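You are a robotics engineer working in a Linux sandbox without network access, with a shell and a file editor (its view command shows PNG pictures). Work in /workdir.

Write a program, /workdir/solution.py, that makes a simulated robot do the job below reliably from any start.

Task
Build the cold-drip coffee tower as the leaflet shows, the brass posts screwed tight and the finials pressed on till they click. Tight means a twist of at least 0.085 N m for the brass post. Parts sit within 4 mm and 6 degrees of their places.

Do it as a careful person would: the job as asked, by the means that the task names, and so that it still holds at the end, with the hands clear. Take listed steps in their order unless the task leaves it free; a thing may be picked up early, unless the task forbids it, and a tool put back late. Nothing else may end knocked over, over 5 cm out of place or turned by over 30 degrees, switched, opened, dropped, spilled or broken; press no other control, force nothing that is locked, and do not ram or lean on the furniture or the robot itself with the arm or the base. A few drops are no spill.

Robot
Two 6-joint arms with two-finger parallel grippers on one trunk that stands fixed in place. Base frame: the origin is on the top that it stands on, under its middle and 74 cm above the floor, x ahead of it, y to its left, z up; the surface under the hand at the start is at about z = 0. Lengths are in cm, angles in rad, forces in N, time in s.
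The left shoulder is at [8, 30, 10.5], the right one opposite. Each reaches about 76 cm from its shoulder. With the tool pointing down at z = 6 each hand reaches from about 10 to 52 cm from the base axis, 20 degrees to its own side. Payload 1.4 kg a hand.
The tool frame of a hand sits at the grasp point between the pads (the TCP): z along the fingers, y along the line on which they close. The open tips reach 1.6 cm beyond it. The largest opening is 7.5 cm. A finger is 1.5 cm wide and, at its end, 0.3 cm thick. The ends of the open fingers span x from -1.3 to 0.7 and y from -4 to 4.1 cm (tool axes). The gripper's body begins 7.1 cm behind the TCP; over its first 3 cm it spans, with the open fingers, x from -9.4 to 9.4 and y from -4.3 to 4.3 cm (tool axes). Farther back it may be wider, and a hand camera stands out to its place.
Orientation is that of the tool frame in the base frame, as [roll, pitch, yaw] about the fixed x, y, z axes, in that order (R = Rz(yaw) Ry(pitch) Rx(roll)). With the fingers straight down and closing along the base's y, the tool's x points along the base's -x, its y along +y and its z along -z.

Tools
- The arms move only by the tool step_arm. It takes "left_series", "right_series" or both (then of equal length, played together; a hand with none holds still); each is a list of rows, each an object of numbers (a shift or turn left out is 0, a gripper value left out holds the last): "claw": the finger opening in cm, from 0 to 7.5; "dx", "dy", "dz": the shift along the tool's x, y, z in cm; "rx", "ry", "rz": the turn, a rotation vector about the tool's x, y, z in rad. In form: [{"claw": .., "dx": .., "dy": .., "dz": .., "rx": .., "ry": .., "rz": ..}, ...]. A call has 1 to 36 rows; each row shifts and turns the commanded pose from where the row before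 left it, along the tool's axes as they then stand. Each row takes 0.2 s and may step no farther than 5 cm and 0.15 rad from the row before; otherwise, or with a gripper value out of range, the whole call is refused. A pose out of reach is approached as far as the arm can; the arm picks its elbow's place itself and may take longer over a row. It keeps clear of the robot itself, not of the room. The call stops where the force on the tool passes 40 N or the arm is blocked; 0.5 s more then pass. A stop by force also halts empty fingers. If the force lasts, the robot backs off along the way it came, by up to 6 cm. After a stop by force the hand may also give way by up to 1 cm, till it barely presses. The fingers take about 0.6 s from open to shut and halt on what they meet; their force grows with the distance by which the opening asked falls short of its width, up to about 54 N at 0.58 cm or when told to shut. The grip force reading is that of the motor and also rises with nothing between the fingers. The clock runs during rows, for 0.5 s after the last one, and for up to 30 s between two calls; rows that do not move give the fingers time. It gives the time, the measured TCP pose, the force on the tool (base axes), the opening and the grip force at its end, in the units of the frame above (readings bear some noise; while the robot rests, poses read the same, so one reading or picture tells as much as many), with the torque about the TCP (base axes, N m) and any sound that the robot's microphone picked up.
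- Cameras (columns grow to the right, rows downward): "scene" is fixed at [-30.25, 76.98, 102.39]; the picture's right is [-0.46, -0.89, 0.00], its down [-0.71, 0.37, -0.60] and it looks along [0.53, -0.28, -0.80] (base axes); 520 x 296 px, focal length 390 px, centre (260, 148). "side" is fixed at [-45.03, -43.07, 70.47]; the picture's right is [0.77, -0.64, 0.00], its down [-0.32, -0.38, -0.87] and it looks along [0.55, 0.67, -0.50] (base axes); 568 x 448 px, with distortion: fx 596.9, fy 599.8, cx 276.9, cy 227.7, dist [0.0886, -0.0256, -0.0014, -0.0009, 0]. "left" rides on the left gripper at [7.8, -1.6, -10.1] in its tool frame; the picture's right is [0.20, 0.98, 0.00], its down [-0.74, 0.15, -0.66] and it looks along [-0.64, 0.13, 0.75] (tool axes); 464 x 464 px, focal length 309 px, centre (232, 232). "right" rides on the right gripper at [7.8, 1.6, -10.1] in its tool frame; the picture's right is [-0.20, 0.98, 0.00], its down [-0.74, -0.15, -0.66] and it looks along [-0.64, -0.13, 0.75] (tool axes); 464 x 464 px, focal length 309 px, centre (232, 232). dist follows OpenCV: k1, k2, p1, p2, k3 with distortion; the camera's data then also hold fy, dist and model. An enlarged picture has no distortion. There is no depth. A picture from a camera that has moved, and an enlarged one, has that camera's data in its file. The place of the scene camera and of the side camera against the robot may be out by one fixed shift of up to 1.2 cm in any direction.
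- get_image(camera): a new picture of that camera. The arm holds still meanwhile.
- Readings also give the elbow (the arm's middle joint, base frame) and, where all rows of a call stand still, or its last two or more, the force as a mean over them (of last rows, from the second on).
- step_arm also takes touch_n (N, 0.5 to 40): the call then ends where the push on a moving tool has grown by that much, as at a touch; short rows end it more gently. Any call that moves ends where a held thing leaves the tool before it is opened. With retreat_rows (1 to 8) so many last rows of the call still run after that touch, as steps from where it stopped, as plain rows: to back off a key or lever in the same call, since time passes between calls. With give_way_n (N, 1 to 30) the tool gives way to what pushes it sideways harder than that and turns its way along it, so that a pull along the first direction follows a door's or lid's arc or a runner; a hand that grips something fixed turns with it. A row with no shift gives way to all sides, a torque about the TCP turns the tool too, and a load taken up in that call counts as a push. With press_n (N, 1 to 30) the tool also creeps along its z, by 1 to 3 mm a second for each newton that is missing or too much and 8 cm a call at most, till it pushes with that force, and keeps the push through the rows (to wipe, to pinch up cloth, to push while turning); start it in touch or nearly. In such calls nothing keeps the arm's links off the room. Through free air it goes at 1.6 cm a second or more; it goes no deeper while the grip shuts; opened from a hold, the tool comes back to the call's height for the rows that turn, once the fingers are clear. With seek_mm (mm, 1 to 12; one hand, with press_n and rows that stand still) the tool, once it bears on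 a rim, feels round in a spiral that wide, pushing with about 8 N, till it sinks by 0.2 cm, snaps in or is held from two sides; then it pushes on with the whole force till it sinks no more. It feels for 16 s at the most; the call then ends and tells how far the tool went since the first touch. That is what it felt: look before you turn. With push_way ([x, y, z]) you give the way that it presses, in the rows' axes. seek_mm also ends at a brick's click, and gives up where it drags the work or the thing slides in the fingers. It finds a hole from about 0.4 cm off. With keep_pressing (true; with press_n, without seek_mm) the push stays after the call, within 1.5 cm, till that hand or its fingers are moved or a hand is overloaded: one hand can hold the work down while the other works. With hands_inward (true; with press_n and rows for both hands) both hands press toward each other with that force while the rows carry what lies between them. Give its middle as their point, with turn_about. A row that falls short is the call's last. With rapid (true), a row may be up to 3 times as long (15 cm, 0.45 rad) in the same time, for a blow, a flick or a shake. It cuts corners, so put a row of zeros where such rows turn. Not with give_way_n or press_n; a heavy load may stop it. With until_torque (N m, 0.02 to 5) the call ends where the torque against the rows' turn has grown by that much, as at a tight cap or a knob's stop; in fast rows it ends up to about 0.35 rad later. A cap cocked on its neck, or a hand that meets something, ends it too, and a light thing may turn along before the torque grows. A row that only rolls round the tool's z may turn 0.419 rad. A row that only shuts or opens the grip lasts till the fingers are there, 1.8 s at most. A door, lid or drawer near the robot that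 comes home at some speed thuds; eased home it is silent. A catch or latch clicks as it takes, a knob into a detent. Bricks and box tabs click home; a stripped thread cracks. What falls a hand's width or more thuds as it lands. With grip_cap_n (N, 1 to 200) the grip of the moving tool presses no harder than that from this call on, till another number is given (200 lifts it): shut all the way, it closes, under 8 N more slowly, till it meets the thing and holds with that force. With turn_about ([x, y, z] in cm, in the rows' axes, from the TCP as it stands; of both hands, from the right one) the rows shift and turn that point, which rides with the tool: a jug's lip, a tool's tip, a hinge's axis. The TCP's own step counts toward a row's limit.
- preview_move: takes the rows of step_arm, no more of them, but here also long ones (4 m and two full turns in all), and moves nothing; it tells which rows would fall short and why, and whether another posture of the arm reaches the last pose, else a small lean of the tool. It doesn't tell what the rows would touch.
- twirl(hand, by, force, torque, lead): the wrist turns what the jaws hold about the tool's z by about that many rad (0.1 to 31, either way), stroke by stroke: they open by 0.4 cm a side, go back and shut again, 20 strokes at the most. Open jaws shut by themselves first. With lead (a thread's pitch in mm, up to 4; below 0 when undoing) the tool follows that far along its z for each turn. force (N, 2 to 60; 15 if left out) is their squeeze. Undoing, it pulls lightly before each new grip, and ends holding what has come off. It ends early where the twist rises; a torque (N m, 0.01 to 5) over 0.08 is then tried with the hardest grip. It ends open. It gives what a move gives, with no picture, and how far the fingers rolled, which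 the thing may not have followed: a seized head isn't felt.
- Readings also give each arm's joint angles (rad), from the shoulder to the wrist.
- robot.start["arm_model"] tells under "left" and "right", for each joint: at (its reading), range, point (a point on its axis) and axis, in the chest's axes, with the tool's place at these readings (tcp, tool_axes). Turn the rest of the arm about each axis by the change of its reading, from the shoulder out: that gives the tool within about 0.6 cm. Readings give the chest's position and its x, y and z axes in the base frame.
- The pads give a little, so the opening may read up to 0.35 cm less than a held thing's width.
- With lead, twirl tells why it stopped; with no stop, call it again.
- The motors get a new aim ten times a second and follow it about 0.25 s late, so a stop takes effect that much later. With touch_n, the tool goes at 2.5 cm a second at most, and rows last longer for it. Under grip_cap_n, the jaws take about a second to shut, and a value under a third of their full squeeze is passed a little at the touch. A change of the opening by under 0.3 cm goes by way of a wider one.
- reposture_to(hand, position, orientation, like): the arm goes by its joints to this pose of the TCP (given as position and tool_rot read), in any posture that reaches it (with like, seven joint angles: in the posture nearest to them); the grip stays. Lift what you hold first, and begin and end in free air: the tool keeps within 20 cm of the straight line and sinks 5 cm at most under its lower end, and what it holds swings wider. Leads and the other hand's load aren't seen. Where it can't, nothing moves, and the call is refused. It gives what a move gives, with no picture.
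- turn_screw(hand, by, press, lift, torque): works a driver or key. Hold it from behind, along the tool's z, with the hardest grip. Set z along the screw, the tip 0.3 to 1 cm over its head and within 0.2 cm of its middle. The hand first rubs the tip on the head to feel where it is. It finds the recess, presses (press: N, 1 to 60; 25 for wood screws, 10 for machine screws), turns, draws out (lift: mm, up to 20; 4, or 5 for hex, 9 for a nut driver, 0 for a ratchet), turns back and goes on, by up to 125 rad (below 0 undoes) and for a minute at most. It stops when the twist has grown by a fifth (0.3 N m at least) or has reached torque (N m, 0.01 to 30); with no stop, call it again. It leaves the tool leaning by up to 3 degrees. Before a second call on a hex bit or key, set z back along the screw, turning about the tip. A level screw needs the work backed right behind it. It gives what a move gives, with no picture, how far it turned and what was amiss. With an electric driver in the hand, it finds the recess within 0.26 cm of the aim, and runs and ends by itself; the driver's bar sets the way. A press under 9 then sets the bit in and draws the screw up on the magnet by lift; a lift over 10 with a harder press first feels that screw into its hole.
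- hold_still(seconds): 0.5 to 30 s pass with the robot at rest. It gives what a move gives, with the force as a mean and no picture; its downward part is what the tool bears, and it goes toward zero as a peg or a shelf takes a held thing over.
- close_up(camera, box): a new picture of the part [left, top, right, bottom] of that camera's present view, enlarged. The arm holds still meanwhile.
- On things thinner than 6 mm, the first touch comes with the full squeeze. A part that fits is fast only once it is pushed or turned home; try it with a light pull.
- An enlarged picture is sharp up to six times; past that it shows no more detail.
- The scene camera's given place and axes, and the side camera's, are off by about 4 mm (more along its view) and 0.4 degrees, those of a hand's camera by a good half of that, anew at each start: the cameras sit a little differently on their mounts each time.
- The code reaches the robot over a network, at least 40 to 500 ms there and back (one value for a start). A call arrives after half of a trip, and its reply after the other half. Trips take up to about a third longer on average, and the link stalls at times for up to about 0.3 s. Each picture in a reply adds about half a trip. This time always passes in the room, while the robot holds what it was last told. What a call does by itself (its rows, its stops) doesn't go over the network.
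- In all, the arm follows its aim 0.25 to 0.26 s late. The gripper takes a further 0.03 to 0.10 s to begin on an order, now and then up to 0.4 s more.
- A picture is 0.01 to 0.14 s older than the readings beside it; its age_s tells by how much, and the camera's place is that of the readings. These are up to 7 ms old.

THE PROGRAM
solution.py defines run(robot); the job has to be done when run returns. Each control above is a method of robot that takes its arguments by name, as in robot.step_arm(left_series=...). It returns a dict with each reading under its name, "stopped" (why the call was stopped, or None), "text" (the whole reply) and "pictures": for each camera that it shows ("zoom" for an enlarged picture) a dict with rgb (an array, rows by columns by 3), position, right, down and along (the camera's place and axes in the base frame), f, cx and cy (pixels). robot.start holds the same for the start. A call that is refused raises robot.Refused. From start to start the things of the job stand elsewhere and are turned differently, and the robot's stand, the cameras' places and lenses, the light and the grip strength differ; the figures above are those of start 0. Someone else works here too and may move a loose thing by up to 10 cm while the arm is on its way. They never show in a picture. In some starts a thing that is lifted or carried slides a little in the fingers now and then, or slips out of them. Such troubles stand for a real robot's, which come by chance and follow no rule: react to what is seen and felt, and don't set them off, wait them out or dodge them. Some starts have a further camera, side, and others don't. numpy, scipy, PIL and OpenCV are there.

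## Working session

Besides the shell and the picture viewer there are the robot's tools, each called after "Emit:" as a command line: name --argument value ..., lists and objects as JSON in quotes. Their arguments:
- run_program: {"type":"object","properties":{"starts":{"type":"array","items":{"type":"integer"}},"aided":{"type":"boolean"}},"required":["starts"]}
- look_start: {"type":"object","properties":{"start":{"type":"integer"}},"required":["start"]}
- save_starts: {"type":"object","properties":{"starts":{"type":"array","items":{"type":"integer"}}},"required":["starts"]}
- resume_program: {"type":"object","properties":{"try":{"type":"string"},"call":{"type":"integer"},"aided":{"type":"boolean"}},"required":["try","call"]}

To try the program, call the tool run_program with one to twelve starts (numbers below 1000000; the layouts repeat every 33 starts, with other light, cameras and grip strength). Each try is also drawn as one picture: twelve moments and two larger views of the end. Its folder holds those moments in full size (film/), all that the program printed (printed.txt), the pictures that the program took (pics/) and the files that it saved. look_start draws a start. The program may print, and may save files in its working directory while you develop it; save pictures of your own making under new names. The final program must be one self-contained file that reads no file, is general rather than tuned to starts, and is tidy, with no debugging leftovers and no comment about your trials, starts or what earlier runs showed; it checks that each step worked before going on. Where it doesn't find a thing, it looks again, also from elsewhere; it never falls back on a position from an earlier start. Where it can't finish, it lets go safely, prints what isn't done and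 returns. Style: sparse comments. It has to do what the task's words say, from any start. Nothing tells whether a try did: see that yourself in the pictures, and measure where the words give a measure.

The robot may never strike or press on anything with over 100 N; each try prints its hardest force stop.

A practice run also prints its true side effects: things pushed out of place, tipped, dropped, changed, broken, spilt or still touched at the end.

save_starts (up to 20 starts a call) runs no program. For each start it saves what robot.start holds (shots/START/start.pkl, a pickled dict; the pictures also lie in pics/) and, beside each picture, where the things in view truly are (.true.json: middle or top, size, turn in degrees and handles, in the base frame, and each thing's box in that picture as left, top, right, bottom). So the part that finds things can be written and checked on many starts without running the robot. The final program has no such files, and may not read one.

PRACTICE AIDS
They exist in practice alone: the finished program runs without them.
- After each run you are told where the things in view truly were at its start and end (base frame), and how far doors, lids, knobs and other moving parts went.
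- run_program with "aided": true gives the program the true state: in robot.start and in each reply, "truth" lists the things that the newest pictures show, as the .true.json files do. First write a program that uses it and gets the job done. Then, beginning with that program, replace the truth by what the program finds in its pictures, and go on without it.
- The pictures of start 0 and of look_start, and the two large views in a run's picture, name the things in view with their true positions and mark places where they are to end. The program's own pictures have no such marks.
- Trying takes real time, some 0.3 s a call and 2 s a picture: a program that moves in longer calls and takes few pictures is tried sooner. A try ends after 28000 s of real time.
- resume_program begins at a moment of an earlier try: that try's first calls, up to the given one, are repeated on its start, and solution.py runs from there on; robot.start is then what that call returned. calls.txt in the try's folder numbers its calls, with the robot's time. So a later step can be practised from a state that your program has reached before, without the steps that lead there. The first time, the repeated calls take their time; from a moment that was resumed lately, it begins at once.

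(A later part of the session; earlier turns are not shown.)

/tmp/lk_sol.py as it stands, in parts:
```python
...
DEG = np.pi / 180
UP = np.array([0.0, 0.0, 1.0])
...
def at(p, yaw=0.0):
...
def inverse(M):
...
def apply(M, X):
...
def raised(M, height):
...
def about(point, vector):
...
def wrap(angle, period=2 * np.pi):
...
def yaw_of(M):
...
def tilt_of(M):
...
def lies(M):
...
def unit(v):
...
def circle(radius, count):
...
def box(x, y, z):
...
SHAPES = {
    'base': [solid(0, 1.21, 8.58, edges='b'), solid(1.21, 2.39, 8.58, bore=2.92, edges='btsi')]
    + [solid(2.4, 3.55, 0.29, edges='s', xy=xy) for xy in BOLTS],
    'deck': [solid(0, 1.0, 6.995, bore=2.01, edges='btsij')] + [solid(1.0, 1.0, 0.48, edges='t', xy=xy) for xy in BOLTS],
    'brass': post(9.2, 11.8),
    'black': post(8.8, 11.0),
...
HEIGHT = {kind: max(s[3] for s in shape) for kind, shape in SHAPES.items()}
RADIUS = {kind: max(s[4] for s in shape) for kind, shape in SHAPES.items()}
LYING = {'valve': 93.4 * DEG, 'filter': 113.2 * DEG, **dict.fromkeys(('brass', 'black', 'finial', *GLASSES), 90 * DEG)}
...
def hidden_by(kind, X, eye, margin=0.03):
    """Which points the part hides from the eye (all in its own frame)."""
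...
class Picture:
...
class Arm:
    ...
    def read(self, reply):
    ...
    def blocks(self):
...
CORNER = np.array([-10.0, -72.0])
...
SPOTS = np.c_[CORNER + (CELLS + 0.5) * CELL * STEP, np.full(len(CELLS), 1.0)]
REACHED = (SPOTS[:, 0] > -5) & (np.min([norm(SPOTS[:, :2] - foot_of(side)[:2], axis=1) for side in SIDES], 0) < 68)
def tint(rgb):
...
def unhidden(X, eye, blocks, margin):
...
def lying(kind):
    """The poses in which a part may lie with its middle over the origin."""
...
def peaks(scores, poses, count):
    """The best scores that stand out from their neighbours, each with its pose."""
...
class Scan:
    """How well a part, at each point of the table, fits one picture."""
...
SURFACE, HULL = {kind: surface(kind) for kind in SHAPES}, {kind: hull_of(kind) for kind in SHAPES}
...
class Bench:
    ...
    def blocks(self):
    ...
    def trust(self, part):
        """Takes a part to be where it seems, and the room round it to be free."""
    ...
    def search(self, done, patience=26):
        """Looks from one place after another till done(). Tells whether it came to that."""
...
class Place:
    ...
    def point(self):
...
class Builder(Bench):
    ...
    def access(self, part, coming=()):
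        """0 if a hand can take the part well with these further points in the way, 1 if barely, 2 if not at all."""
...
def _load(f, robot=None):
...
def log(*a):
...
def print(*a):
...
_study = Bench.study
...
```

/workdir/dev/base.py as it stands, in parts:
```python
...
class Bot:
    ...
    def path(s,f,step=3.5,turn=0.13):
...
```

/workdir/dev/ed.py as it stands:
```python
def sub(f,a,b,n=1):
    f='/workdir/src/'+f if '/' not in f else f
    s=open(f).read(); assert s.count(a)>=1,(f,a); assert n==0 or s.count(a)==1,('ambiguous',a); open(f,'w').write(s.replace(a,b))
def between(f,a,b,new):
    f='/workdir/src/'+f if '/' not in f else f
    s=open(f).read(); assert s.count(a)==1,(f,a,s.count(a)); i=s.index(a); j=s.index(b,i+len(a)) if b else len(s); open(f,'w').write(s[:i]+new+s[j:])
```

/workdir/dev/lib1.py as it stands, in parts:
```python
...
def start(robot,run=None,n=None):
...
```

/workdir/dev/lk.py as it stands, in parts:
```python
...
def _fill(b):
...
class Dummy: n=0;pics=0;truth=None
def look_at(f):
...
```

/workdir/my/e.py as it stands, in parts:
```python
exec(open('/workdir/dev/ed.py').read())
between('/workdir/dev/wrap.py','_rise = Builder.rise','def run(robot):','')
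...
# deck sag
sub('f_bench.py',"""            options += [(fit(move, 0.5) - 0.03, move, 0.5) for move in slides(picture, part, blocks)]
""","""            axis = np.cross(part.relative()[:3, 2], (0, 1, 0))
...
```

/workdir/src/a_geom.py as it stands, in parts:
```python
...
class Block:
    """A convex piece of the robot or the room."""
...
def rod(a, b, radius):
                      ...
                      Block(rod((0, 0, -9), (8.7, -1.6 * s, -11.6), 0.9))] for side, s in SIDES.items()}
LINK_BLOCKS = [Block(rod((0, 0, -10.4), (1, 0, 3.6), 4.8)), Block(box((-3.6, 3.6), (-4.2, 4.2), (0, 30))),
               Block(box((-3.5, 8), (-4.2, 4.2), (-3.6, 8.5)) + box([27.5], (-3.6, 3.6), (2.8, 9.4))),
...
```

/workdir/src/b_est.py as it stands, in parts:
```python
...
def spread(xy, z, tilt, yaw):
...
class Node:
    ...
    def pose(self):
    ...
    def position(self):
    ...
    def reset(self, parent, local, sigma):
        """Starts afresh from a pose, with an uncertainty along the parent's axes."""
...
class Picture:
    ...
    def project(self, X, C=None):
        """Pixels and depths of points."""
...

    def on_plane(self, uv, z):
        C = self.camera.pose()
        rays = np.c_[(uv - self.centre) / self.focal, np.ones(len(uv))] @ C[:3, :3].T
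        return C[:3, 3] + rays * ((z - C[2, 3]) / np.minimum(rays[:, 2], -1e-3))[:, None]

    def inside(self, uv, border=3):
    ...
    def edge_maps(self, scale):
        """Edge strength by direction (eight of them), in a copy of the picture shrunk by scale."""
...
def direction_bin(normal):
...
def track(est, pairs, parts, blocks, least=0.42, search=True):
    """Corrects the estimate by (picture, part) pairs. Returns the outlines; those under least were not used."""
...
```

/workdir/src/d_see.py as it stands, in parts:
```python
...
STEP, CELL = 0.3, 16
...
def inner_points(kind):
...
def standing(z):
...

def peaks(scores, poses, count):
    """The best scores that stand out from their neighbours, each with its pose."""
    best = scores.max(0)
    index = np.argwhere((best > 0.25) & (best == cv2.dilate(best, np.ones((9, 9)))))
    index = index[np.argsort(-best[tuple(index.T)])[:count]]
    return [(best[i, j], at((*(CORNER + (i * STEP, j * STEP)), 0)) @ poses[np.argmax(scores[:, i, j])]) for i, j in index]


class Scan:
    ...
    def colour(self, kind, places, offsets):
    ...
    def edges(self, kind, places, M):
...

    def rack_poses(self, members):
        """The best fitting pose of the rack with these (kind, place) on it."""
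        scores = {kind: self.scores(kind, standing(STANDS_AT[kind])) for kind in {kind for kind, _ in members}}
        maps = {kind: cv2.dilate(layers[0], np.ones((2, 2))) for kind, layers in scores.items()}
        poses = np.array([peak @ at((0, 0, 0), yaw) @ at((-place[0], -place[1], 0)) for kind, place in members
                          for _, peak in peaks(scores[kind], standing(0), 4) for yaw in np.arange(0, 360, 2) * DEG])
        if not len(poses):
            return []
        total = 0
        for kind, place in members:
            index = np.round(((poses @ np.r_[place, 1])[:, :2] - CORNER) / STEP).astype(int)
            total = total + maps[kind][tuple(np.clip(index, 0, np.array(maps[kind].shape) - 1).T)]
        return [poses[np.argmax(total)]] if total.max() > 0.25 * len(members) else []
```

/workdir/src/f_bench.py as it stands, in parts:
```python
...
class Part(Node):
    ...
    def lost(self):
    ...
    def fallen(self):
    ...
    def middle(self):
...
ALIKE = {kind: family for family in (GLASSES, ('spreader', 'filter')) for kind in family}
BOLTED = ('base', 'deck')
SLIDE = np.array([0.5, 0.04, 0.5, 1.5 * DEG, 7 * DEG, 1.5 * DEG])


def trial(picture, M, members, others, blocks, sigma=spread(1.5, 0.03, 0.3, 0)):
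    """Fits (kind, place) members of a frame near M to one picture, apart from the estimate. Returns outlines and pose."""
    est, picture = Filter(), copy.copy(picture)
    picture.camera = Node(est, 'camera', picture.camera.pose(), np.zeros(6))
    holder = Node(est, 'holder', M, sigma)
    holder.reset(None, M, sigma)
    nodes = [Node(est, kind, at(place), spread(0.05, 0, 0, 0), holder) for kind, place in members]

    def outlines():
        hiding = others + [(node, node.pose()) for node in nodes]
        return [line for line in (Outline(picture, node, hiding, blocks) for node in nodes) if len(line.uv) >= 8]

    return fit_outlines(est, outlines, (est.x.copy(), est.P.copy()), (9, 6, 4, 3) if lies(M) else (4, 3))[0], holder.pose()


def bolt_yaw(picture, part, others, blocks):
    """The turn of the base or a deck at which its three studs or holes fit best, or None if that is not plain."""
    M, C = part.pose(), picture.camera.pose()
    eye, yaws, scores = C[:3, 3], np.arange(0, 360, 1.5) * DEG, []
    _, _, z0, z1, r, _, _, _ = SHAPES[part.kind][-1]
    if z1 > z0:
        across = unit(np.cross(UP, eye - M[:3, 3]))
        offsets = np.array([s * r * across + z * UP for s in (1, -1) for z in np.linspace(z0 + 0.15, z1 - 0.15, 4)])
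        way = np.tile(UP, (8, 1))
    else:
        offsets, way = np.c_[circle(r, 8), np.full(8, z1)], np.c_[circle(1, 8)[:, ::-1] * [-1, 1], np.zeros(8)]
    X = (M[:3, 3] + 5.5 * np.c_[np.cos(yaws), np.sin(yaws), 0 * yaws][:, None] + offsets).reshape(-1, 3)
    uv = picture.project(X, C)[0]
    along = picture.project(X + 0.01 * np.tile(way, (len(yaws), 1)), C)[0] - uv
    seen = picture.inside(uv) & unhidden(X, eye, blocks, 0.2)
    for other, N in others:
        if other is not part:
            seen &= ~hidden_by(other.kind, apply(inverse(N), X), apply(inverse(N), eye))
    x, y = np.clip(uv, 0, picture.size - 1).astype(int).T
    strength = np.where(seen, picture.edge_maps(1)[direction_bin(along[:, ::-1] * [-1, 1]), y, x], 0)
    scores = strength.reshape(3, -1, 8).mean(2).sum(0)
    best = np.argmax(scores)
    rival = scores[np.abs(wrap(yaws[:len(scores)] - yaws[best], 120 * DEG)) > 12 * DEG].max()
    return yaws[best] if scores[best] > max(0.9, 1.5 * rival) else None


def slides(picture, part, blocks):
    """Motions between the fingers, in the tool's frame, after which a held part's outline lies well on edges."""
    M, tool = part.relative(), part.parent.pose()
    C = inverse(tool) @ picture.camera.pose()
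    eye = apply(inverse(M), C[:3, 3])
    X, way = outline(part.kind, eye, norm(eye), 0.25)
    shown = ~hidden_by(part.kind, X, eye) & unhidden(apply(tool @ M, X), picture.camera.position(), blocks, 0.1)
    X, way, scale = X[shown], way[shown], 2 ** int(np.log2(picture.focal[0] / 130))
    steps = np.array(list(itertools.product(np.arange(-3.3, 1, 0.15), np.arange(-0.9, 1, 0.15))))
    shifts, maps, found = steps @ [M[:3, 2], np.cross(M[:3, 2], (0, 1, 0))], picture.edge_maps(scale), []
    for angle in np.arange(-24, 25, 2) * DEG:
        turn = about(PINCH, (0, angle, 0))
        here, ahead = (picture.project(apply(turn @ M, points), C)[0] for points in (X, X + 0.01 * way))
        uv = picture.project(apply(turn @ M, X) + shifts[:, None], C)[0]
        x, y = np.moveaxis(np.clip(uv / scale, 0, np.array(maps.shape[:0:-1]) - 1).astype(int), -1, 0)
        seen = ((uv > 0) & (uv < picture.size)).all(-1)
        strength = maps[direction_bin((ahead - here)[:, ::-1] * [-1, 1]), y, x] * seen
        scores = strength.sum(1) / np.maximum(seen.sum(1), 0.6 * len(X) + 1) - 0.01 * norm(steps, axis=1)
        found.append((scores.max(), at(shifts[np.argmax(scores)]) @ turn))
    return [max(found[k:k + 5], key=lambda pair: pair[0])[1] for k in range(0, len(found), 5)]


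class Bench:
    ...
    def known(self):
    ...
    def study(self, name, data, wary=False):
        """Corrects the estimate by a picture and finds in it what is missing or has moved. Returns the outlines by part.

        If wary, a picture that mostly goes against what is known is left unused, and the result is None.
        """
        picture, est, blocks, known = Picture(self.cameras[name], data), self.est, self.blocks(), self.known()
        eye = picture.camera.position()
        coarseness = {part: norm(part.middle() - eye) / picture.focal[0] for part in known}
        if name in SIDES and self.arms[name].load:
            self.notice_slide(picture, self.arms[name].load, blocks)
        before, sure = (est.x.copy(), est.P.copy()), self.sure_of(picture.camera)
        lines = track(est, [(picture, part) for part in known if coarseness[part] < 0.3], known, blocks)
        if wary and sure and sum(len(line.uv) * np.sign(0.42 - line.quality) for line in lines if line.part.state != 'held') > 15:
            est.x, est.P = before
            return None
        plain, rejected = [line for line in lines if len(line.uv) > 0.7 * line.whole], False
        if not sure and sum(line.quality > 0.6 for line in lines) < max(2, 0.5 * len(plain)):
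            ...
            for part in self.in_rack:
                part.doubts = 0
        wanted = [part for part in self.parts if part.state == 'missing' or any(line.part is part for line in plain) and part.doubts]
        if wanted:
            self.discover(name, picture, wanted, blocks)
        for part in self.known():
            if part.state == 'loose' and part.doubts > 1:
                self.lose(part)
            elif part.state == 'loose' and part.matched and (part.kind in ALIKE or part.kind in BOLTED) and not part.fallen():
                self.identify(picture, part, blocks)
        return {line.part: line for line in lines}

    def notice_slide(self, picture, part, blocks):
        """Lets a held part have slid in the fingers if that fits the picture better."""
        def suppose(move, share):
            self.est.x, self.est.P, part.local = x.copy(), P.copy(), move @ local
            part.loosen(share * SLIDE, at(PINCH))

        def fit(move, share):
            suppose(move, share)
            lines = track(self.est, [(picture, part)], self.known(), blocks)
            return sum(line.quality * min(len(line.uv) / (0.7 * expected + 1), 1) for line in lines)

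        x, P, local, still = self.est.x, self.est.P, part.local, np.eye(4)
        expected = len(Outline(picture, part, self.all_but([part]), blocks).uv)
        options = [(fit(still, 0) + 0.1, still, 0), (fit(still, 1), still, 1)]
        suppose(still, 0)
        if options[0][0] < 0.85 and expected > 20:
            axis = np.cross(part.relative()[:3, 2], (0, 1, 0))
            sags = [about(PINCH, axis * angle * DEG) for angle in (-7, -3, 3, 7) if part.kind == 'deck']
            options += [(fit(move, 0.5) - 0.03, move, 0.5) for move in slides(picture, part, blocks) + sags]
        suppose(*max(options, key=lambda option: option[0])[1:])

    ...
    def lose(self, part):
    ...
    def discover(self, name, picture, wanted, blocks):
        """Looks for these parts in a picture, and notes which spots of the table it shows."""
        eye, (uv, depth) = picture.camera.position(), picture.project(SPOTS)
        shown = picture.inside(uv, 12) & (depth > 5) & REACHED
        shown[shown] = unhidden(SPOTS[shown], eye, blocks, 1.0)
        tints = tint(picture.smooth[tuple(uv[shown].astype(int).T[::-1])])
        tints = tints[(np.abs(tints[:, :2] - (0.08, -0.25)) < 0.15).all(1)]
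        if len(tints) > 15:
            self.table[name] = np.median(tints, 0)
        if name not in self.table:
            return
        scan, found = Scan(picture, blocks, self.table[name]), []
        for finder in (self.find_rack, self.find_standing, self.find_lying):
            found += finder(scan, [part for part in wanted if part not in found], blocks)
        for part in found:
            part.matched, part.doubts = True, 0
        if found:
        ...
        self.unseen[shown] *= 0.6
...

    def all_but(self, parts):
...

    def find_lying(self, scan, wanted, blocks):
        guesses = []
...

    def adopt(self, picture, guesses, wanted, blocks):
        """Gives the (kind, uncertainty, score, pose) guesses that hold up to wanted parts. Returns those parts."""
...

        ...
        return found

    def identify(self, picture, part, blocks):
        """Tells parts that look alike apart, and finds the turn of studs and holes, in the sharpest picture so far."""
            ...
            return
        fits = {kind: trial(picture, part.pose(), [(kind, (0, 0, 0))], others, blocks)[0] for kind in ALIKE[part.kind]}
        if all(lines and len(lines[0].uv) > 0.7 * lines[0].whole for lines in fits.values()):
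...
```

```bash
cd /workdir; cp -r src src_bak_033; export OMP_NUM_THREADS=1; python - <<'E'
exec(open('/workdir/dev/ed.py').read())
between('f_bench.py','def bolt_yaw(','def slides(','''def bolt_yaw(picture, part, others, blocks):
    """The turn of the base or a deck at which its three studs or holes fit best, or None if that is not plain."""
    M, eye = part.pose(), picture.camera.position()
    if part.kind == 'base':
        across = unit(np.cross(UP, eye - M[:3, 3]))
        offsets = [(*aside * across[:2], z) for z in (2.6, 2.9, 3.2, 3.45) for aside in (-0.47, -0.16, 0, 0.16, 0.47)]
    else:
        offsets = np.c_[circle(0.48, 8), np.ones(8)]
    X = (M[:3, 3] + np.c_[circle(5.5, 360), np.zeros(360)][:, None] + offsets).reshape(-1, 3)
    uv = picture.project(X)[0]
    seen = picture.inside(uv) & unhidden(X, eye, blocks, 0.2)
    for other, N in others:
        seen &= ~hidden_by(other.kind, apply(inverse(N), X), apply(inverse(N), eye), -0.15)
    x, y = np.clip(uv, 0, picture.size - 1).astype(int).T
    if part.kind == 'base':  # a stud is greyer than the wood on both sides of it
        grey, seen = (tint(picture.smooth[y, x]) @ (-1, 1, 0)).reshape(360, 4, 5), seen.reshape(360, 4, 5).all(2)
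        scores = 2.5 * ((grey[..., 1:4].mean(2) - grey[..., ::4].max(2)) * seen).sum(1) / np.maximum(seen.sum(1), 2)
    else:
        along = picture.project(X + 0.02 * np.tile(np.cross(UP, offsets), (360, 1)))[0] - uv
        scores = (picture.edge_maps(1)[direction_bin(along[:, ::-1] * [-1, 1]), y, x] * seen).reshape(360, 8).mean(1)
    scores, yaws = scores.reshape(3, -1).sum(0), np.arange(120) * DEG
    best = np.argmax(scores)
    rival = scores[np.abs(wrap(yaws - yaws[best], 120 * DEG)) > 12 * DEG].max()
    return yaws[best] if scores[best] > max(0.9, 1.5 * rival) else None


''')
between('f_bench.py','    def identify(self','        fits = {kind: trial(','''    def find_turn(self, picture, part, blocks):
        """Corrects the turn of the bare base by its studs, or that of a deck by its holes."""
        coarseness, base = picture.coarseness(part.middle()), part is self.base
        if coarseness > (0.2 if base else min(0.2, 0.8 * part.sharpest)):
            return
        if (yaw := bolt_yaw(picture, part, self.all_but([part]), blocks)) is not None:
            turn = wrap(yaw - yaw_of(part.pose()), 120 * DEG)
            if part.sharpest == np.inf or abs(turn) > (2 if base else 3) * DEG:
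                part.reset(None, part.pose() @ at((0, 0, 0), turn), spread(1, 0.03, 0.3, 0.8 if base else 2.5))
                track(self.est, [(picture, part)], self.known(), blocks, search=False)
            part.sharpest = min(part.sharpest, max(coarseness, 0.06))

    def identify(self, picture, part, blocks):
        """Tells parts that look alike apart, in the sharpest picture so far."""
        coarseness, others = max(picture.coarseness(part.middle()), 0.06), self.all_but([part])
        if coarseness > 0.8 * part.sharpest:
            return
''')
sub('b_est.py','''    def on_plane(self''','''    def coarseness(self, point):
        """The size of a pixel at that point."""
        return norm(point - self.camera.position()) / self.focal[0]

    def on_plane(self''')
sub('f_bench.py','''        eye = picture.camera.position()
        coarseness = {part: norm(part.middle() - eye) / picture.focal[0] for part in known}
''','''        coarseness = {part: picture.coarseness(part.middle()) for part in known}
''')
sub('f_bench.py','''            elif part.state == 'loose' and part.matched and (part.kind in ALIKE or part.kind in BOLTED) and not part.fallen():
                self.identify(picture, part, blocks)
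''','''            elif part.matched and part.kind in BOLTED and not part.parent and not any(other.parent is part for other in known):
                self.find_turn(picture, part, blocks)
            elif part.matched and part.kind in ALIKE and part.state == 'loose' and not part.fallen():
                self.identify(picture, part, blocks)
        self.separate()
''')
sub('f_bench.py','''    def notice_slide(self''','''    def separate(self):
        """Of two loose parts that seem to stand in one another, drops the one that is less sure."""
        upright = [part for part in self.parts if part.state == 'loose' and not part.fallen()]
        upright.sort(key=lambda part: (part.ray is None, part.matched, RADIUS[part.kind], part in self.in_rack))
        for part, other in itertools.combinations(upright, 2):
            if part.state == 'loose' and overlap(part.kind, part.pose(), other.kind, other.pose()):
                self.decoys.append(part.position())
                self.lose(part)

    def notice_slide(self''')
sub('f_bench.py','''def trial(picture''','''def overlap(kind, M, other, N):
    """Tells whether two upright parts would stand in one another."""
    x, y, z = (N - M)[:3, 3]
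    return np.hypot(x, y) < RADIUS[kind] + RADIUS[other] - 0.5 and 0.5 - HEIGHT[other] < z < HEIGHT[kind] - 0.5


def trial(picture''')
E
grep -n "taken" src/f_bench.py
```

```text
153:        """What the arm has to keep clear of; if alone, the other arm is taken to have made way."""
463:            taken = any(norm((N - M)[:2, 3]) < RADIUS[kind] + RADIUS[part.kind] - 0.5
465:            if fitting and not taken and fitted(kind, M, sigma)[0]:
```

```bash
cd /workdir; export OMP_NUM_THREADS=1; cat > /tmp/t113.py <<'E'
exec(open('dev/lk.py').read())
import time
for n in (32,34,36,38,43,45,47):
    b,name,data=look_at('data/033/113/looks/%04d.pkl'%n)
    part=[p for p in b.parts if p.state=='missing'][0]
    disc=b.discover; b.discover=lambda *a:None
    _study(b,name,data)
    pic=Picture(b.cameras[name],data); blocks=b.blocks()
    scan=Scan(pic,blocks,b.table[name])
    t0=time.time()
    poses,cells=lying('brass'),REACHED&(norm((SPOTS-part.middle())[:,:2],axis=1)<32)
    pk=peaks(scan.scores('brass',poses,cells),poses,8)
    print(n,name,'t %.1f'%(time.time()-t0))
    for s,M in pk:
        mid=apply(M,UP*5.9)
        if norm(mid[:2]-(33.9,36.7))>7: continue
        o=''
        for sig in (spread(1.5,.4,3,6),spread(1.5,1.2,10,6)):
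            lines,N=trial(pic,M,[('brass',(0,0,0))],b.all_but([part]),blocks,sig)
            o+=' | %s mid %s tilt %.0f yaw %.0f'%(['%.2f/%d'%(l.quality,100*len(l.uv)/l.whole) for l in lines],apply(N,UP*5.9),tilt_of(N)/DEG,np.arctan2(N[1,2],N[0,2])/DEG)
        print('   %.2f'%s,mid[:2],'%.0f'%(np.arctan2(M[1,2],M[0,2])/DEG),o)
E
python /tmp/t113.py
```

```text
32 left t 3.4
   0.58 [34.4 37.5] -156  | ['0.39/62'] mid [33.94 37.35  0.98] tilt 90 yaw -153 | ['0.48/61'] mid [33.95 37.35  1.24] tilt 88 yaw -152
   0.56 [37.1 38.7] -156  | ['0.44/53'] mid [34.8  37.57  1.89] tilt 85 yaw -151 | ['0.51/49'] mid [34.86 37.51  2.83] tilt 84 yaw -149
34 left t 4.4
   0.55 [35.  37.8] 16  | ['0.40/56'] mid [34.78 37.58  0.85] tilt 90 yaw 11 | ['0.40/58'] mid [34.9  37.72  0.55] tilt 91 yaw 11
36 left t 5.3
   0.52 [34.1 38.1] -152  | ['0.49/63'] mid [33.74 38.16  0.98] tilt 89 yaw -146 | ['0.57/63'] mid [34.54 38.77  0.72] tilt 101 yaw -153
   0.51 [36.8 39.6] 28  | ['0.71/47'] mid [35.66 38.88  1.21] tilt 90 yaw 26 | ['0.39/75'] mid [36.29 38.92  2.26] tilt 82 yaw 27
38 left t 5.4
   0.57 [35.  38.4] 24  | ['0.82/57'] mid [34.23 38.07  1.29] tilt 88 yaw 25 | ['0.64/82'] mid [33.1  38.33  0.12] tilt 98 yaw 32Traceback (most recent call last):
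  File "/tmp/t113.py", line 9, in <module>
    scan=Scan(pic,blocks,b.table[name])
                         ~~~~~~~^^^^^^
KeyError: 'side'
```

```bash
cd /workdir; export OMP_NUM_THREADS=1; python - <<'E'
exec(open('/workdir/dev/ed.py').read())
sub('d_see.py','''def peaks(scores''','''def rested(kind, M, props):
    """The pose into which a part settles from M on the table and on flat things, each given as x, y, radius and top."""
    X, middle = apply(M, SURFACE[kind]), apply(M, UP * HEIGHT[kind] / 2)
    floor = ((norm(X[:, None, :2] - props[:, :2], axis=2) < props[:, 2]) * props[:, 3]).max(1)
    slopes = np.arange(-0.4, 0.41, 0.025)[:, None] * unit(M[:2, 2]) * lies(M)
    lifts = (floor - X[:, 2] - slopes @ (X - middle)[:, :2].T).max(1)
    best = np.argmin(lifts + 0.1 * norm(slopes, axis=1))
    return raised(about(middle, np.cross((*slopes[best], 0), UP)) @ M, lifts[best])


def peaks(scores''')
sub('d_see.py','''    def rack_poses(self''','''    def propped(self, kind, M, props):
        """The best score and pose, if any, of a part that seems to be on the table at M but rests on other things."""
        middle, found = apply(M, UP * HEIGHT[kind] / 2), []
        ray, shifts = self.C[:3, 3] - middle, np.array(box(range(-7, 8), range(-7, 8), [0])) * STEP
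        for lift, turn in itertools.product((0.8, 1.6, 2.4), np.r_[-16:17:4, 164:197:4] * DEG if lies(M) else [0]):
            N = rested(kind, at(ray * [1, 1, 0] * lift / ray[2]) @ about(middle, UP * turn) @ M, props)
            if abs(apply(N, UP * HEIGHT[kind] / 2)[2] - middle[2] - lift) < 0.6:
                scores = self.edges(kind, shifts, N) * np.sqrt(self.colour(kind, shifts, apply(N, inner_points(kind))))
                found.append((scores.max(), at(shifts[np.argmax(scores)]) @ N))
        return sorted(found, key=lambda pair: -pair[0])[:1]

    def rack_poses(self''')
between('f_bench.py','    def find_lying(self','    def adopt(','''    def find_dropped(self, scan, wanted, blocks):
        flat = [part for part in self.known() + [self.rack] if part.kind in PROPS and part.state in ('loose', 'built')]
        props = np.array([(*apply(part.pose(), (x, y, 0))[:2], r, part.position()[2] + top) for part in flat
                          for x, y, _, top, r, *_ in SHAPES[part.kind] if r > 3 and part.position()[2] < 3] + [(0, 0, 0, 0)])
        guesses = []
        for part in wanted:
            if part.trusted is not None and part not in self.in_rack and (part.lost() or part.fallen()):
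                kind, cells = part.kind, REACHED & (norm((SPOTS - part.middle())[:, :2], axis=1) < 32)
                for poses in [lying(kind) for _ in LYING.keys() & {kind}] + [standing(0)] * (part.handled and kind != 'deck'):
                    found = peaks(scan.scores(kind, poses, cells), poses, 8)
                    found += [pair for _, M in found if part.handled for pair in scan.propped(kind, M, props)]
                    guesses += [(kind, spread(1.5, 0.4, 3, 6), *pair) for pair in found]
        return self.adopt(scan.picture, guesses, wanted, blocks)

''')
sub('f_bench.py','self.find_lying)','self.find_dropped)')
sub('f_bench.py',"BOLTED = ('base', 'deck')\n","BOLTED, PROPS = ('base', 'deck'), ('base', 'deck', 'rack')\n")
between('f_bench.py','def overlap(','def trial(','''def overlap(kind, M, other, N):
    """Tells whether two parts, both upright or both lying, would be in one another."""
    reach = RADIUS[kind] + RADIUS[other] - 0.5
    if lies(M) or lies(N):
        return lies(M) and lies(N) and norm(apply(M, UP * HEIGHT[kind] / 2) - apply(N, UP * HEIGHT[other] / 2)) < reach
    return norm((N - M)[:2, 3]) < reach and 0.5 - HEIGHT[other] < (N - M)[2, 3] < HEIGHT[kind] - 0.5


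''')
between('f_bench.py','            taken = any(norm','            if fitting and not taken','''            taken = any(overlap(kind, M, part.kind, N) for part, N in self.all_but(wanted) if part.state == 'loose')
''')
between('f_bench.py','    def separate(self','    def notice_slide(','''    def separate(self):
        """Of two loose parts that seem to be in one another, drops the one that is less sure."""
        loose = [part for part in self.parts if part.state == 'loose']
        loose.sort(key=lambda part: (part.ray is None, part.matched, RADIUS[part.kind], part in self.in_rack))
        for part, other in itertools.combinations(loose, 2):
            if part.state == 'loose' and part not in self.in_rack and overlap(part.kind, part.pose(), other.kind, other.pose()):
                self.decoys.append(part.position())
                part.trusted = part.trusted if part.handled or part.ray is not None else None
                self.lose(part)

''')
E
cat > /tmp/t113.py <<'E'
exec(open('dev/lk.py').read())
import time
for n in (32,34,36,38,43,45,47):
    b,name,data=look_at('data/033/113/looks/%04d.pkl'%n)
    part=[p for p in b.parts if p.state=='missing'][0]
    t0=time.time()
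    _study(b,name,data)
    print(n,name,part.state,part.middle(),'tilt %.0f'%(tilt_of(part.pose())/DEG),'t %.1f'%(time.time()-t0))
for n in (6,10,12,14,16):
    b,name,data=look_at('data/033/116/looks/%04d.pkl'%n)
    _study(b,name,data)
    print(n,name,[(p.kind,p.state,p.position()) for p in b.parts if p.kind in('filter','narrow')])
for n in (6,7,8,14,24):
    b,name,data=look_at('data/033/138/looks/%04d.pkl'%n)
    _study(b,name,data)
    print(n,name,wrap(yaw_of(b.base.pose()),120*DEG)/DEG,b.base.sharpest)
E
python /tmp/t113.py
```

```text
32 left loose [34.05 36.75  3.  ] tilt 75 t 6.1
34 left missing [27.83 35.17  5.9 ] tilt 0 t 6.4
36 left loose [34.09 36.9   2.88] tilt 75 t 4.9
38 left loose [34.13 37.97  1.37] tilt 89 t 7.1
43 side loose [32.48 38.1   0.96] tilt 89 t 4.3
45 left missing [27.83 35.17  5.9 ] tilt 0 t 5.1
47 right loose [26.49 41.72  6.14] tilt 0 t 0.8
6 scene [('narrow', 'missing', array([0., 0., 0.])), ('filter', 'loose', array([40.44,  8.73, -0.  ]))]
10 left [('narrow', 'missing', array([0., 0., 0.])), ('filter', 'loose', array([41.13,  9.22, -0.  ]))]
12 right [('narrow', 'loose', array([41.24,  9.41,  0.  ])), ('filter', 'missing', array([41.09,  9.37, -0.  ]))]
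14 left [('narrow', 'loose', array([41.31,  9.55,  0.  ])), ('filter', 'missing', array([41.14,  9.51, -0.  ]))]
16 right [('narrow', 'loose', array([41.35,  9.64,  0.  ])), ('filter', 'missing', array([41.13,  9.58,  0.  ]))]
6 scene 0.05394993350519154 0.13847822076135813
7 left 0.11833846971201067 0.09393103960884491
8 right -3.5827976942382103 0.09393103960884491
14 left 2.258298709966062 0.08133454687049903
24 left -0.0011254971091276933 0.07561509231480275
```

```bash
cd /workdir; export OMP_NUM_THREADS=1; python - <<'E'
exec(open('/workdir/dev/ed.py').read())
sub('f_bench.py','''                    found = peaks(scan.scores(kind, poses, cells), poses, 8)
                    found += [pair for _, M in found if part.handled for pair in scan.propped(kind, M, props)]
''','''                    seen = peaks(scan.scores(kind, poses, cells), poses, 8)
                    found = [(score, M) for score, M in seen if norm(rested(kind, M, props) - M) < 0.9]
                    found += [pair for _, M in seen if part.handled for pair in scan.propped(kind, M, props)]
''')
E
cat > /tmp/t138.py <<'E'
exec(open('dev/lk.py').read())
_by=bolt_yaw
def bolt_yaw(p,part,*a):
    y=_by(p,part,*a)
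    if part.kind=='base': print('   before %.1f found'%(wrap(yaw_of(part.pose()),120*DEG)/DEG),y and wrap(y,120*DEG)/DEG,part.position())
    return y
for n in (14,16,19,24,27):
    b,name,data=look_at('data/033/138/looks/%04d.pkl'%n)
    _study(b,name,data)
    print(n,name,wrap(yaw_of(b.base.pose()),120*DEG)/DEG,b.base.position())
E
python /tmp/t138.py; python /tmp/t113.py | head -7
```

```text
   before -3.9 found 1.0000000000000013 [36.59 36.76  0.  ]
14 left 2.258298709966062 [36.61 36.76 -0.  ]
   before -3.9 found -0.9999999999999759 [36.62 36.71  0.  ]
16 right -0.866979454862751 [36.61 36.67  0.  ]
   before -3.9 found None [36.61 36.74  0.  ]
19 left -3.9209332051842973 [36.61 36.74  0.  ]
   before -4.1 found 0.0 [36.62 36.81  0.  ]
24 left -0.0011254971091276933 [36.62 36.82  0.  ]
   before -3.9 found None [36.6  36.79  0.01]
27 left -3.860513265768282 [36.6  36.79  0.01]
32 left loose [34.05 36.75  3.  ] tilt 75 t 4.9
34 left missing [27.83 35.17  5.9 ] tilt 0 t 4.5
36 left loose [34.09 36.9   2.88] tilt 75 t 5.1
38 left missing [27.83 35.17  5.9 ] tilt 0 t 5.0
43 side loose [31.99 36.61  2.07] tilt 106 t 3.6
45 left missing [27.83 35.17  5.9 ] tilt 0 t 3.8
47 right loose [26.49 41.72  6.14] tilt 0 t 0.5
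```

```bash
cd /workdir; export OMP_NUM_THREADS=1; python - <<'E'
exec(open('/workdir/dev/ed.py').read())
sub('f_bench.py',"abs(turn) > (2 if base else 3) * DEG","abs(turn) > (1.6 if base else 3) * DEG")
E
cat > /tmp/t110.py <<'E'
exec(open('dev/lk.py').read())
for n in (257,260,262,264,269,275):
    b,name,data=look_at('data/033/110/looks/%04d.pkl'%n)
    part=[p for p in b.parts if p.kind=='collar'][0]
    b.discover=lambda *a:None
    _study(b,name,data)
    pic=Picture(b.cameras[name],data); blocks=b.blocks()
    scan=Scan(pic,blocks,b.table[name])
    sc=scan.scores('collar',standing(0)); i,j=np.round((np.array([11.5,-33])-CORNER)/STEP).astype(int)
    print(n,name,'local best %.2f'%sc[0,i-5:i+6,j-5:j+6].max(),[(round(float(s),2),M[:2,3]) for s,M in peaks(sc,standing(0),4)])
    for bl in (blocks,[]):
        lines,N=trial(pic,at((11.5,-33,0)),[('collar',(0,0,0))],b.all_but([part]),bl)
        print('    ',['%.2f/%d'%(l.quality,100*len(l.uv)/l.whole) for l in lines],N[:3,3])
E
python /tmp/t110.py; python my/m.py my/a.jpg 2 800 data/033/110/views/0{275,264}.jpg
```

```text
257 right local best 0.07 [(0.27, array([ 17.9, -28.8]))]
     ['0.82/17'] [ 11.52 -32.98   0.  ]
     ['0.58/72'] [ 11.53 -33.08   0.  ]
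260 right local best 0.26 [(0.26, array([ 11.9, -32.4]))]
     ['0.80/36'] [ 11.56 -33.04   0.  ]
     ['0.77/71'] [ 11.56 -33.04   0.  ]
262 right local best 0.36 [(0.36, array([ 11.6, -33. ]))]
     ['0.84/40'] [ 11.54 -33.04   0.  ]
     ['0.80/71'] [ 11.54 -33.04   0.  ]
264 left local best 0.07 [(0.36, array([ 18.2, -50.4])), (0.34, array([ 17.9, -48.6])), (0.31, array([  5.9, -21.6])), (0.26, array([ 37.4, -28.8]))]
     ['0.85/16'] [ 11.48 -32.89  -0.  ]
     ['0.80/100'] [ 11.58 -33.11  -0.01]
269 left local best 0.12 [(0.38, array([ 18.5, -50.7])), (0.36, array([  6.8, -22.2])), (0.28, array([15.5, -9.6])), (0.25, array([ 45.5, -22.2]))]
     ['0.93/20'] [ 11.48 -33.03   0.  ]
     ['0.74/100'] [ 11.52 -33.06  -0.  ]
275 right local best 0.44 [(0.44, array([ 11.9, -33. ])), (0.32, array([ 19.1, -51.6]))]
     ['0.84/54'] [ 11.45 -33.14   0.  ]
     ['0.77/100'] [ 11.46 -33.14  -0.  ]
```

View /workdir/my/a.jpg

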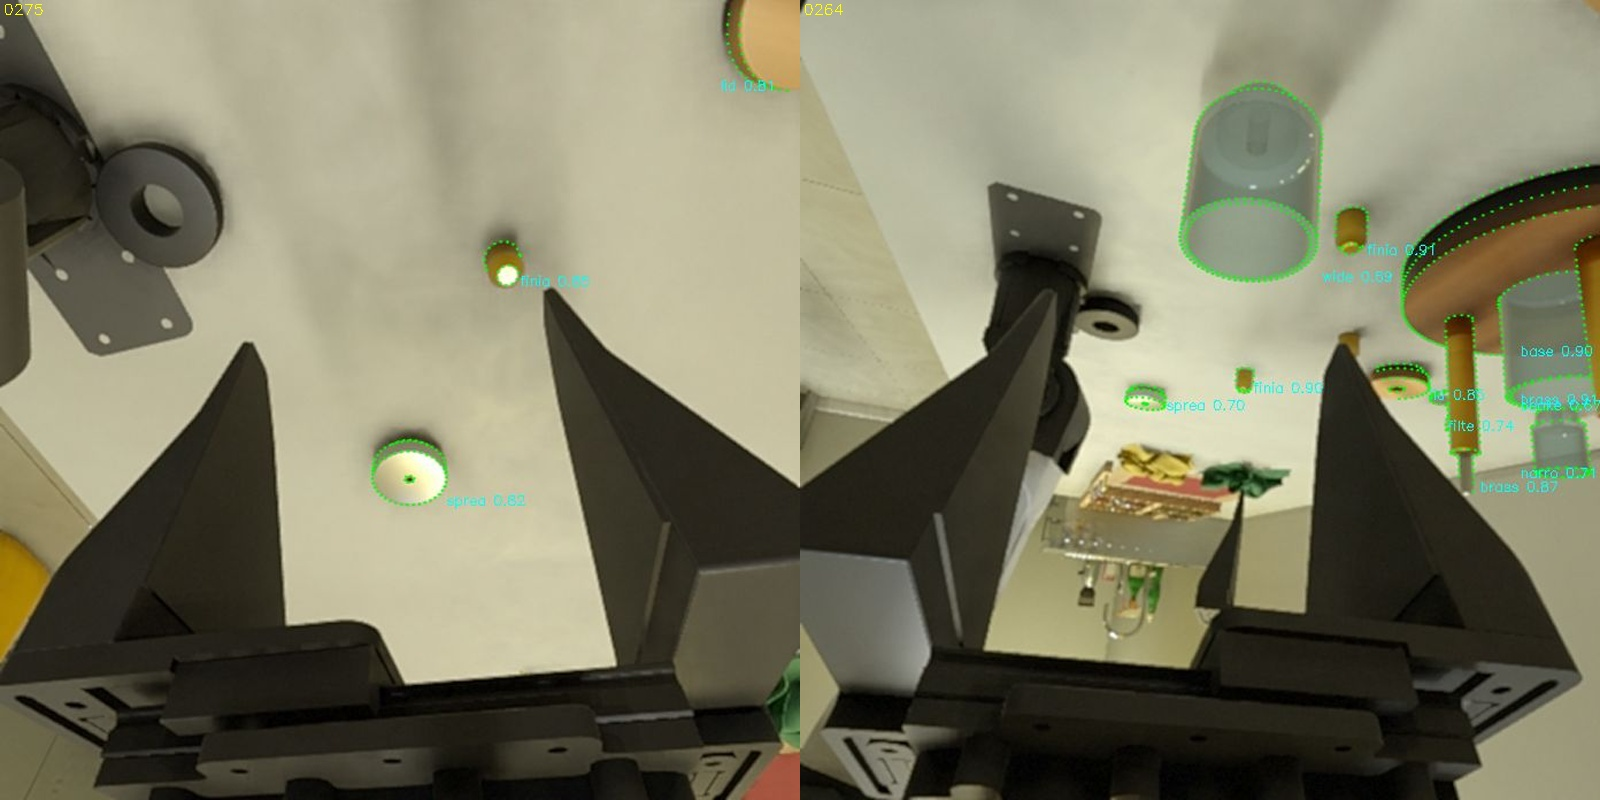

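```bash
cd /workdir; export OMP_NUM_THREADS=1; cat dev/moved.py | head -40; python - <<'E'
exec(open('dev/lk.py').read())
import re
for d in ('027/34','027/39','027/40','029/34','029/50','029/52','033/115','033/133'):
    L=open(f'data/{d}/log.txt').read()
    b,_,_=_load(f'data/{d}/ck00.pkl',Dummy())
    for m in re.finditer(r'the (\w+) is not where it was',L):
        k=m.group(1); before=re.findall(r'> take St\(\w %s .*? at \[(.*?)\]'%k,L[:m.start()]); after=re.findall(r'> take St\(\w %s .*? at \[(.*?)\]'%k,L[m.end():])
        if before and after:
            p,q=[np.array(s.split(),float) for s in (before[-1],after[0])]
            print(d,k,p[:2],q[:2],'moved %.1f'%norm(p-q),'gap to others %.1f'%min(norm((o.position()-q)[:2])-RADIUS[o.kind]-RADIUS[k] for o in b.parts if o.kind!=k))
E
```

```text
"""moved.py RUN S...: when the built brass posts truly moved"""
exec(open('/workdir/dev/lk.py').read())
import re
for S in sys.argv[2:]:
    d=f'/workdir/data/{sys.argv[1]}/{S}/';steps=[(int(m[3]),m[1]+m[2]) for m in re.finditer(r'STEP (\d+) (\w+) call (\d+)',open(d+'log.txt').read())]
    posts=[];first=[];out=[]
    for f in sorted(glob.glob(d+'looks/*.pkl')):
        truth=_load(f,Dummy())[4];n=int(f[-8:-4])
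        for t in truth or []:
            c=np.array(t['centre'])
            if t['name']=='brass post' and 8.2<c[2]<8.45:
                k=[i for i,p in enumerate(posts) if norm(p-c[:2])<3]
                if not k: posts.append(c[:2]);first.append(c[:2]);continue
                if norm(posts[k[0]]-c[:2])>0.15: out.append(f'{n}({[s for m,s in steps if m<n][-1]}) p{k[0]} {c[:2]-posts[k[0]]}');posts[k[0]]=c[:2]
    print(S,*[np.round(p-q,1) for p,q in zip(posts,first)],'|',*out)
027/34 narrow [56.81  0.28] [56.78  0.29] moved 0.0 gap to others 8.6
027/34 narrow [56.78  0.29] [56.83  0.28] moved 0.1 gap to others 8.6
027/34 narrow [56.83  0.28] [56.83  0.28] moved 0.0 gap to others 8.6
027/34 narrow [56.83  0.28] [56.81  0.28] moved 0.0 gap to others 8.6
027/34 narrow [56.81  0.28] [56.8   0.28] moved 0.0 gap to others 8.6
027/34 finial [14.88 19.27] [14.89 19.28] moved 0.0 gap to others 12.1
027/34 finial [14.89 19.28] [14.89 19.29] moved 0.0 gap to others 12.1
027/39 brass [29.69 48.79] [29.7  48.81] moved 0.0 gap to others 4.0
027/39 brass [29.7  48.81] [29.5  54.25] moved 5.4 gap to others 3.9
027/39 black [23.95 48.63] [24.02 48.61] moved 0.1 gap to others 4.0
027/39 black [24.02 48.61] [23.79 54.12] moved 5.5 gap to others 4.0
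027/39 finial [13.12 43.8 ] [ 6.62 52.47] moved 10.8 gap to others 4.3
027/40 finial [ 20.63 -51.44] [29.24 51.65] moved 103.4 gap to others 4.3
029/34 narrow [56.79  0.22] [56.83  0.23] moved 0.0 gap to others 8.6
029/34 narrow [56.83  0.23] [56.83  0.23] moved 0.0 gap to others 8.6
029/34 narrow [56.83  0.23] [56.84  0.25] moved 0.0 gap to others 8.7
029/34 narrow [56.84  0.25] [56.87  0.22] moved 0.0 gap to others 8.7
029/50 collar [13.3  15.76] [21.64 16.57] moved 8.4 gap to others 4.8
029/52 filter [ 61.57 -41.83] [ 61.57 -41.83] moved 0.0 gap to others 19.9
033/115 finial [15.52 18.9 ] [15.52 18.89] moved 0.0 gap to others 7.7
033/115 finial [15.52 18.89] [15.51 18.94] moved 0.1 gap to others 7.7
033/133 narrow [56.62  0.23] [56.65  0.25] moved 0.0 gap to others 8.6
033/133 finial [11.51 39.5 ] [16.8  46.81] moved 9.0 gap to others 7.6
```

```bash
cd /workdir; export OMP_NUM_THREADS=1; python - <<'E'
exec(open('/workdir/dev/ed.py').read())
sub('a_geom.py',"LINK_BLOCKS = [Block(rod((0, 0, -10.4), (1, 0, 3.6), 4.8)), Block(","LINK_BLOCKS = [Block(rod((0, 0, -10.4), (0, 0, -9), 3.3) + rod((0.7, 0, -1), (1, 0, 3.6), 4.8)),\n               Block(")
E
cat > dev/moved_risk.py <<'E'
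exec(open('dev/lk.py').read())
import time
rng=np.random.default_rng(int(sys.argv[1]));ds=[d for d in sorted(glob.glob('data/0[23][379]/*')) if os.path.exists(d+'/ck18.pkl') and '023' not in d]
t0=time.time();n=0
while time.time()-t0<float(sys.argv[2]):
    d=ds[rng.integers(len(ds))];k=int(rng.choice([3,4,6,7,8,13,14,15,16,18]))
    b,steps,_=_load(d+'/ck%02d.pkl'%k,Dummy());_fill(b);b.daring=0
    parts=b.loose(steps[0])
    if not parts: continue
    part=parts[rng.integers(len(parts))];p0=part.position()
    a=rng.uniform(0,6.283);p=p0*[1,1,0]+rng.uniform(6,10.5)*np.array([np.cos(a),np.sin(a),0]);R=RADIUS[part.kind]
    pts=np.vstack([apply(o.pose(),SURFACE[o.kind]) for o in b.parts+[b.rack] if o is not part]+b.rests)
    gap=norm((pts-p)[pts[:,2]<8][:,:2],axis=1).min()-R
    foot=min(norm((p-arm.foot)[:2]) for arm in b.arms.values());mast=norm(p[:2])
    if gap<0.3 or foot<R+3.3 or mast<R+5 or norm((p-b.base.position())[:2])<8.6+R: continue
    n+=1
    if gap>6 and 18<foot<50 and mast>16: print('easy');continue
    part.reset(None,at(p),spread(.1,.03,.3,0));b.trust(part)
    g=b.access(part)
    if g==2:
        b.daring=4;g=2+(b.access(part)==2)
    print('grade',g,d,k,part.kind,p[:2],'gap %.1f foot %.1f mast %.1f'%(gap,foot,mast),flush=True)
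E
(python dev/moved_risk.py 1 240 > /tmp/mr1.txt &  python dev/moved_risk.py 2 240 > /tmp/mr2.txt; wait); cat /tmp/mr[12].txt | cut -c1-7 | sort | uniq -c; grep -h "grade 3" /tmp/mr[12].txt | cut -d' ' -f3- | sort -k3,3 | head -60
```

```text
   1566 easy
   2745 grade 0
     55 grade 1
     50 grade 2
    211 grade 3
data/027/26 4 collar [ 7.98 -2.33] gap 2.7 foot 27.7 mast 8.3
data/027/26 4 collar [-2.05 -7.76] gap 13.3 foot 23.7 mast 8.0
data/027/27 4 collar [ 10.73 -34.99] gap 14.5 foot 6.9 mast 36.6
data/027/27 4 collar [ 10.78 -34.53] gap 14.0 foot 6.6 mast 36.2
data/027/27 4 collar [ 12.27 -34.12] gap 12.8 foot 7.5 mast 36.3
data/027/27 4 collar [ 13.29 -28.21] gap 7.6 foot 7.5 mast 31.2
data/027/33 4 collar [ 7.53 -3.22] gap 11.5 foot 26.8 mast 8.2
data/027/35 4 collar [ 8.1 -1.4] gap 7.0 foot 28.7 mast 8.2
data/029/36 4 collar [ 14.64 -31.24] gap 1.9 foot 8.7 mast 34.5
data/029/44 4 collar [ 12.05 -34.12] gap 12.1 foot 7.3 mast 36.2
data/029/44 4 collar [ 12.7  -33.11] gap 12.0 foot 7.4 mast 35.5
data/029/44 4 collar [ 12.87 -30.87] gap 12.9 foot 6.9 mast 33.4
data/029/44 4 collar [ 13.34 -26.58] gap 11.4 foot 8.1 mast 29.7
data/029/44 4 collar [ 13.36 -28.92] gap 13.7 foot 7.4 mast 31.9
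data/029/44 4 collar [ 13.46 -33.39] gap 11.1 foot 8.2 mast 36.0
data/029/50 4 collar [ 7.91 21.42] gap 11.7 foot 8.8 mast 22.8
data/029/50 4 collar [ 9.42 23.34] gap 10.7 foot 7.5 mast 25.2
data/029/51 4 collar [  7.01 -21.15] gap 15.5 foot 8.9 mast 22.3
data/029/51 4 collar [  9.39 -24.32] gap 12.9 foot 6.6 mast 26.1
data/029/51 4 collar [ 13.34 -27.26] gap 9.3 foot 7.8 mast 30.4
data/029/51 4 collar [ 13.44 -26.63] gap 9.1 foot 8.2 mast 29.8
data/029/74 4 collar [13.94 30.38] gap 3.9 foot 8.0 mast 33.4
data/029/75 4 collar [12.32 30.2 ] gap 12.3 foot 6.3 mast 32.6
data/029/75 4 collar [12.72 30.46] gap 11.9 foot 6.7 mast 33.0
data/029/75 4 collar [13.05 28.06] gap 12.0 foot 7.3 mast 30.9
data/029/75 4 collar [13.3  30.99] gap 11.2 foot 7.4 mast 33.7
data/033/108 4 collar [11.11 33.33] gap 10.3 foot 6.1 mast 35.1
data/033/108 4 collar [12.82 30.33] gap 12.1 foot 6.8 mast 32.9
data/033/111 4 collar [12.55 25.01] gap 8.9 foot 8.2 mast 28.0
data/033/124 4 collar [14.15 28.8 ] gap 3.5 foot 8.2 mast 32.1
data/027/39 7 filter [10.43 34.6 ] gap 6.7 foot 6.4 mast 36.1
data/029/46 7 filter [10.81 26.99] gap 4.4 foot 5.7 mast 29.1
data/029/46 7 filter [11.3  32.12] gap 8.3 foot 5.7 mast 34.1
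data/029/46 7 filter [11.57 23.49] gap 0.8 foot 8.6 mast 26.2
data/029/48 7 filter [ 2.6 23.2] gap 21.1 foot 7.6 mast 23.3
data/029/48 7 filter [ 7.2  22.63] gap 16.5 foot 7.5 mast 23.7
data/033/112 7 filter [11.56 27.18] gap 4.4 foot 6.2 mast 29.5
data/033/112 7 filter [12.44 35.59] gap 4.9 foot 8.5 mast 37.7
data/033/114 7 filter [-0.22 22.51] gap 24.0 foot 9.7 mast 22.5
data/033/115 7 filter [  5.79 -36.99] gap 16.4 foot 7.0 mast 37.4
data/033/115 7 filter [  8.42 -34.87] gap 14.5 foot 5.4 mast 35.9
data/033/115 7 filter [  8.91 -25.51] gap 5.6 foot 5.3 mast 27.0
data/033/115 7 filter [  8.93 -24.8 ] gap 4.9 foot 6.0 mast 26.4
data/033/115 7 filter [  9.9  -39.74] gap 19.5 foot 10.5 mast 41.0
data/033/115 7 filter [ 11.36 -26.92] gap 7.9 foot 6.2 mast 29.2
data/033/115 7 filter [ 11.38 -23.94] gap 5.4 foot 8.1 mast 26.5
data/027/25 13 finial [11.31 27.32] gap 8.0 foot 5.9 mast 29.6
data/027/25 13 finial [12.92 28.63] gap 6.3 foot 7.1 mast 31.4
data/027/25 15 finial [ 8.65 37.22] gap 13.4 foot 7.7 mast 38.2
data/027/25 15 finial [10.63 29.84] gap 15.8 foot 4.6 mast 31.7
data/027/25 15 finial [11.23 27.68] gap 15.7 foot 5.7 mast 29.9
data/027/25 15 finial [13.33 29.52] gap 13.8 foot 7.3 mast 32.4
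data/027/26 13 finial [  6.97 -23.26] gap 15.2 foot 6.8 mast 24.3
data/027/26 13 finial [ 10.61 -27.25] gap 9.9 foot 5.4 mast 29.2
data/027/26 13 finial [ 4.22 -4.86] gap 16.5 foot 25.2 mast 6.4
data/027/26 13 finial [ 4.34 -4.45] gap 16.2 foot 25.6 mast 6.2
data/027/26 14 finial [  6.73 -23.23] gap 15.4 foot 6.8 mast 24.2
data/027/26 15 finial [  4.09 -23.08] gap 17.1 foot 7.2 mast 23.4
data/027/26 15 finial [  6.72 -21.86] gap 16.5 foot 8.2 mast 22.9
data/027/26 15 finial [  6.75 -21.62] gap 16.7 foot 8.4 mast 22.6
```

```bash
cd /workdir; python - <<'E'
import re,collections
c=collections.Counter()
for f in ('/tmp/mr1.txt','/tmp/mr2.txt'):
    for l in open(f):
        if l.startswith('grade 3'):
            g,fo,m=map(float,re.search(r'gap (\S+) foot (\S+) mast (\S+)',l).groups())
            c[l.split()[4],'foot<7' if fo<7 else 'foot<9' if fo<9 else 'foot<12' if fo<12 else 'mast' if m<10 else 'gap' if g<3 else 'other']+=1
for k in sorted(c): print(k,c[k])
t=collections.Counter()
for (k,w),n in c.items(): t[w]+=n
print(t)
E
```

```text
('collar', 'foot<7') 8
('collar', 'foot<9') 18
('collar', 'mast') 4
('filter', 'foot<12') 2
('filter', 'foot<7') 8
('filter', 'foot<9') 6
('finial', 'foot<12') 11
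('finial', 'foot<7') 41
('finial', 'foot<9') 40
('finial', 'gap') 10
('finial', 'mast') 5
('finial', 'other') 6
('lid', 'foot<12') 1
('lid', 'foot<7') 2
('lid', 'foot<9') 11
('lid', 'mast') 1
('narrow', 'mast') 2
('spreader', 'foot<12') 1
('spreader', 'foot<9') 3
('spreader', 'mast') 1
('wide', 'foot<12') 1
('wide', 'foot<7') 1
('wide', 'foot<9') 12
('wide', 'gap') 4
('wide', 'mast') 9
('wide', 'other') 3
Counter({'foot<9': 90, 'foot<7': 60, 'mast': 22, 'foot<12': 16, 'gap': 14, 'other': 9})
```

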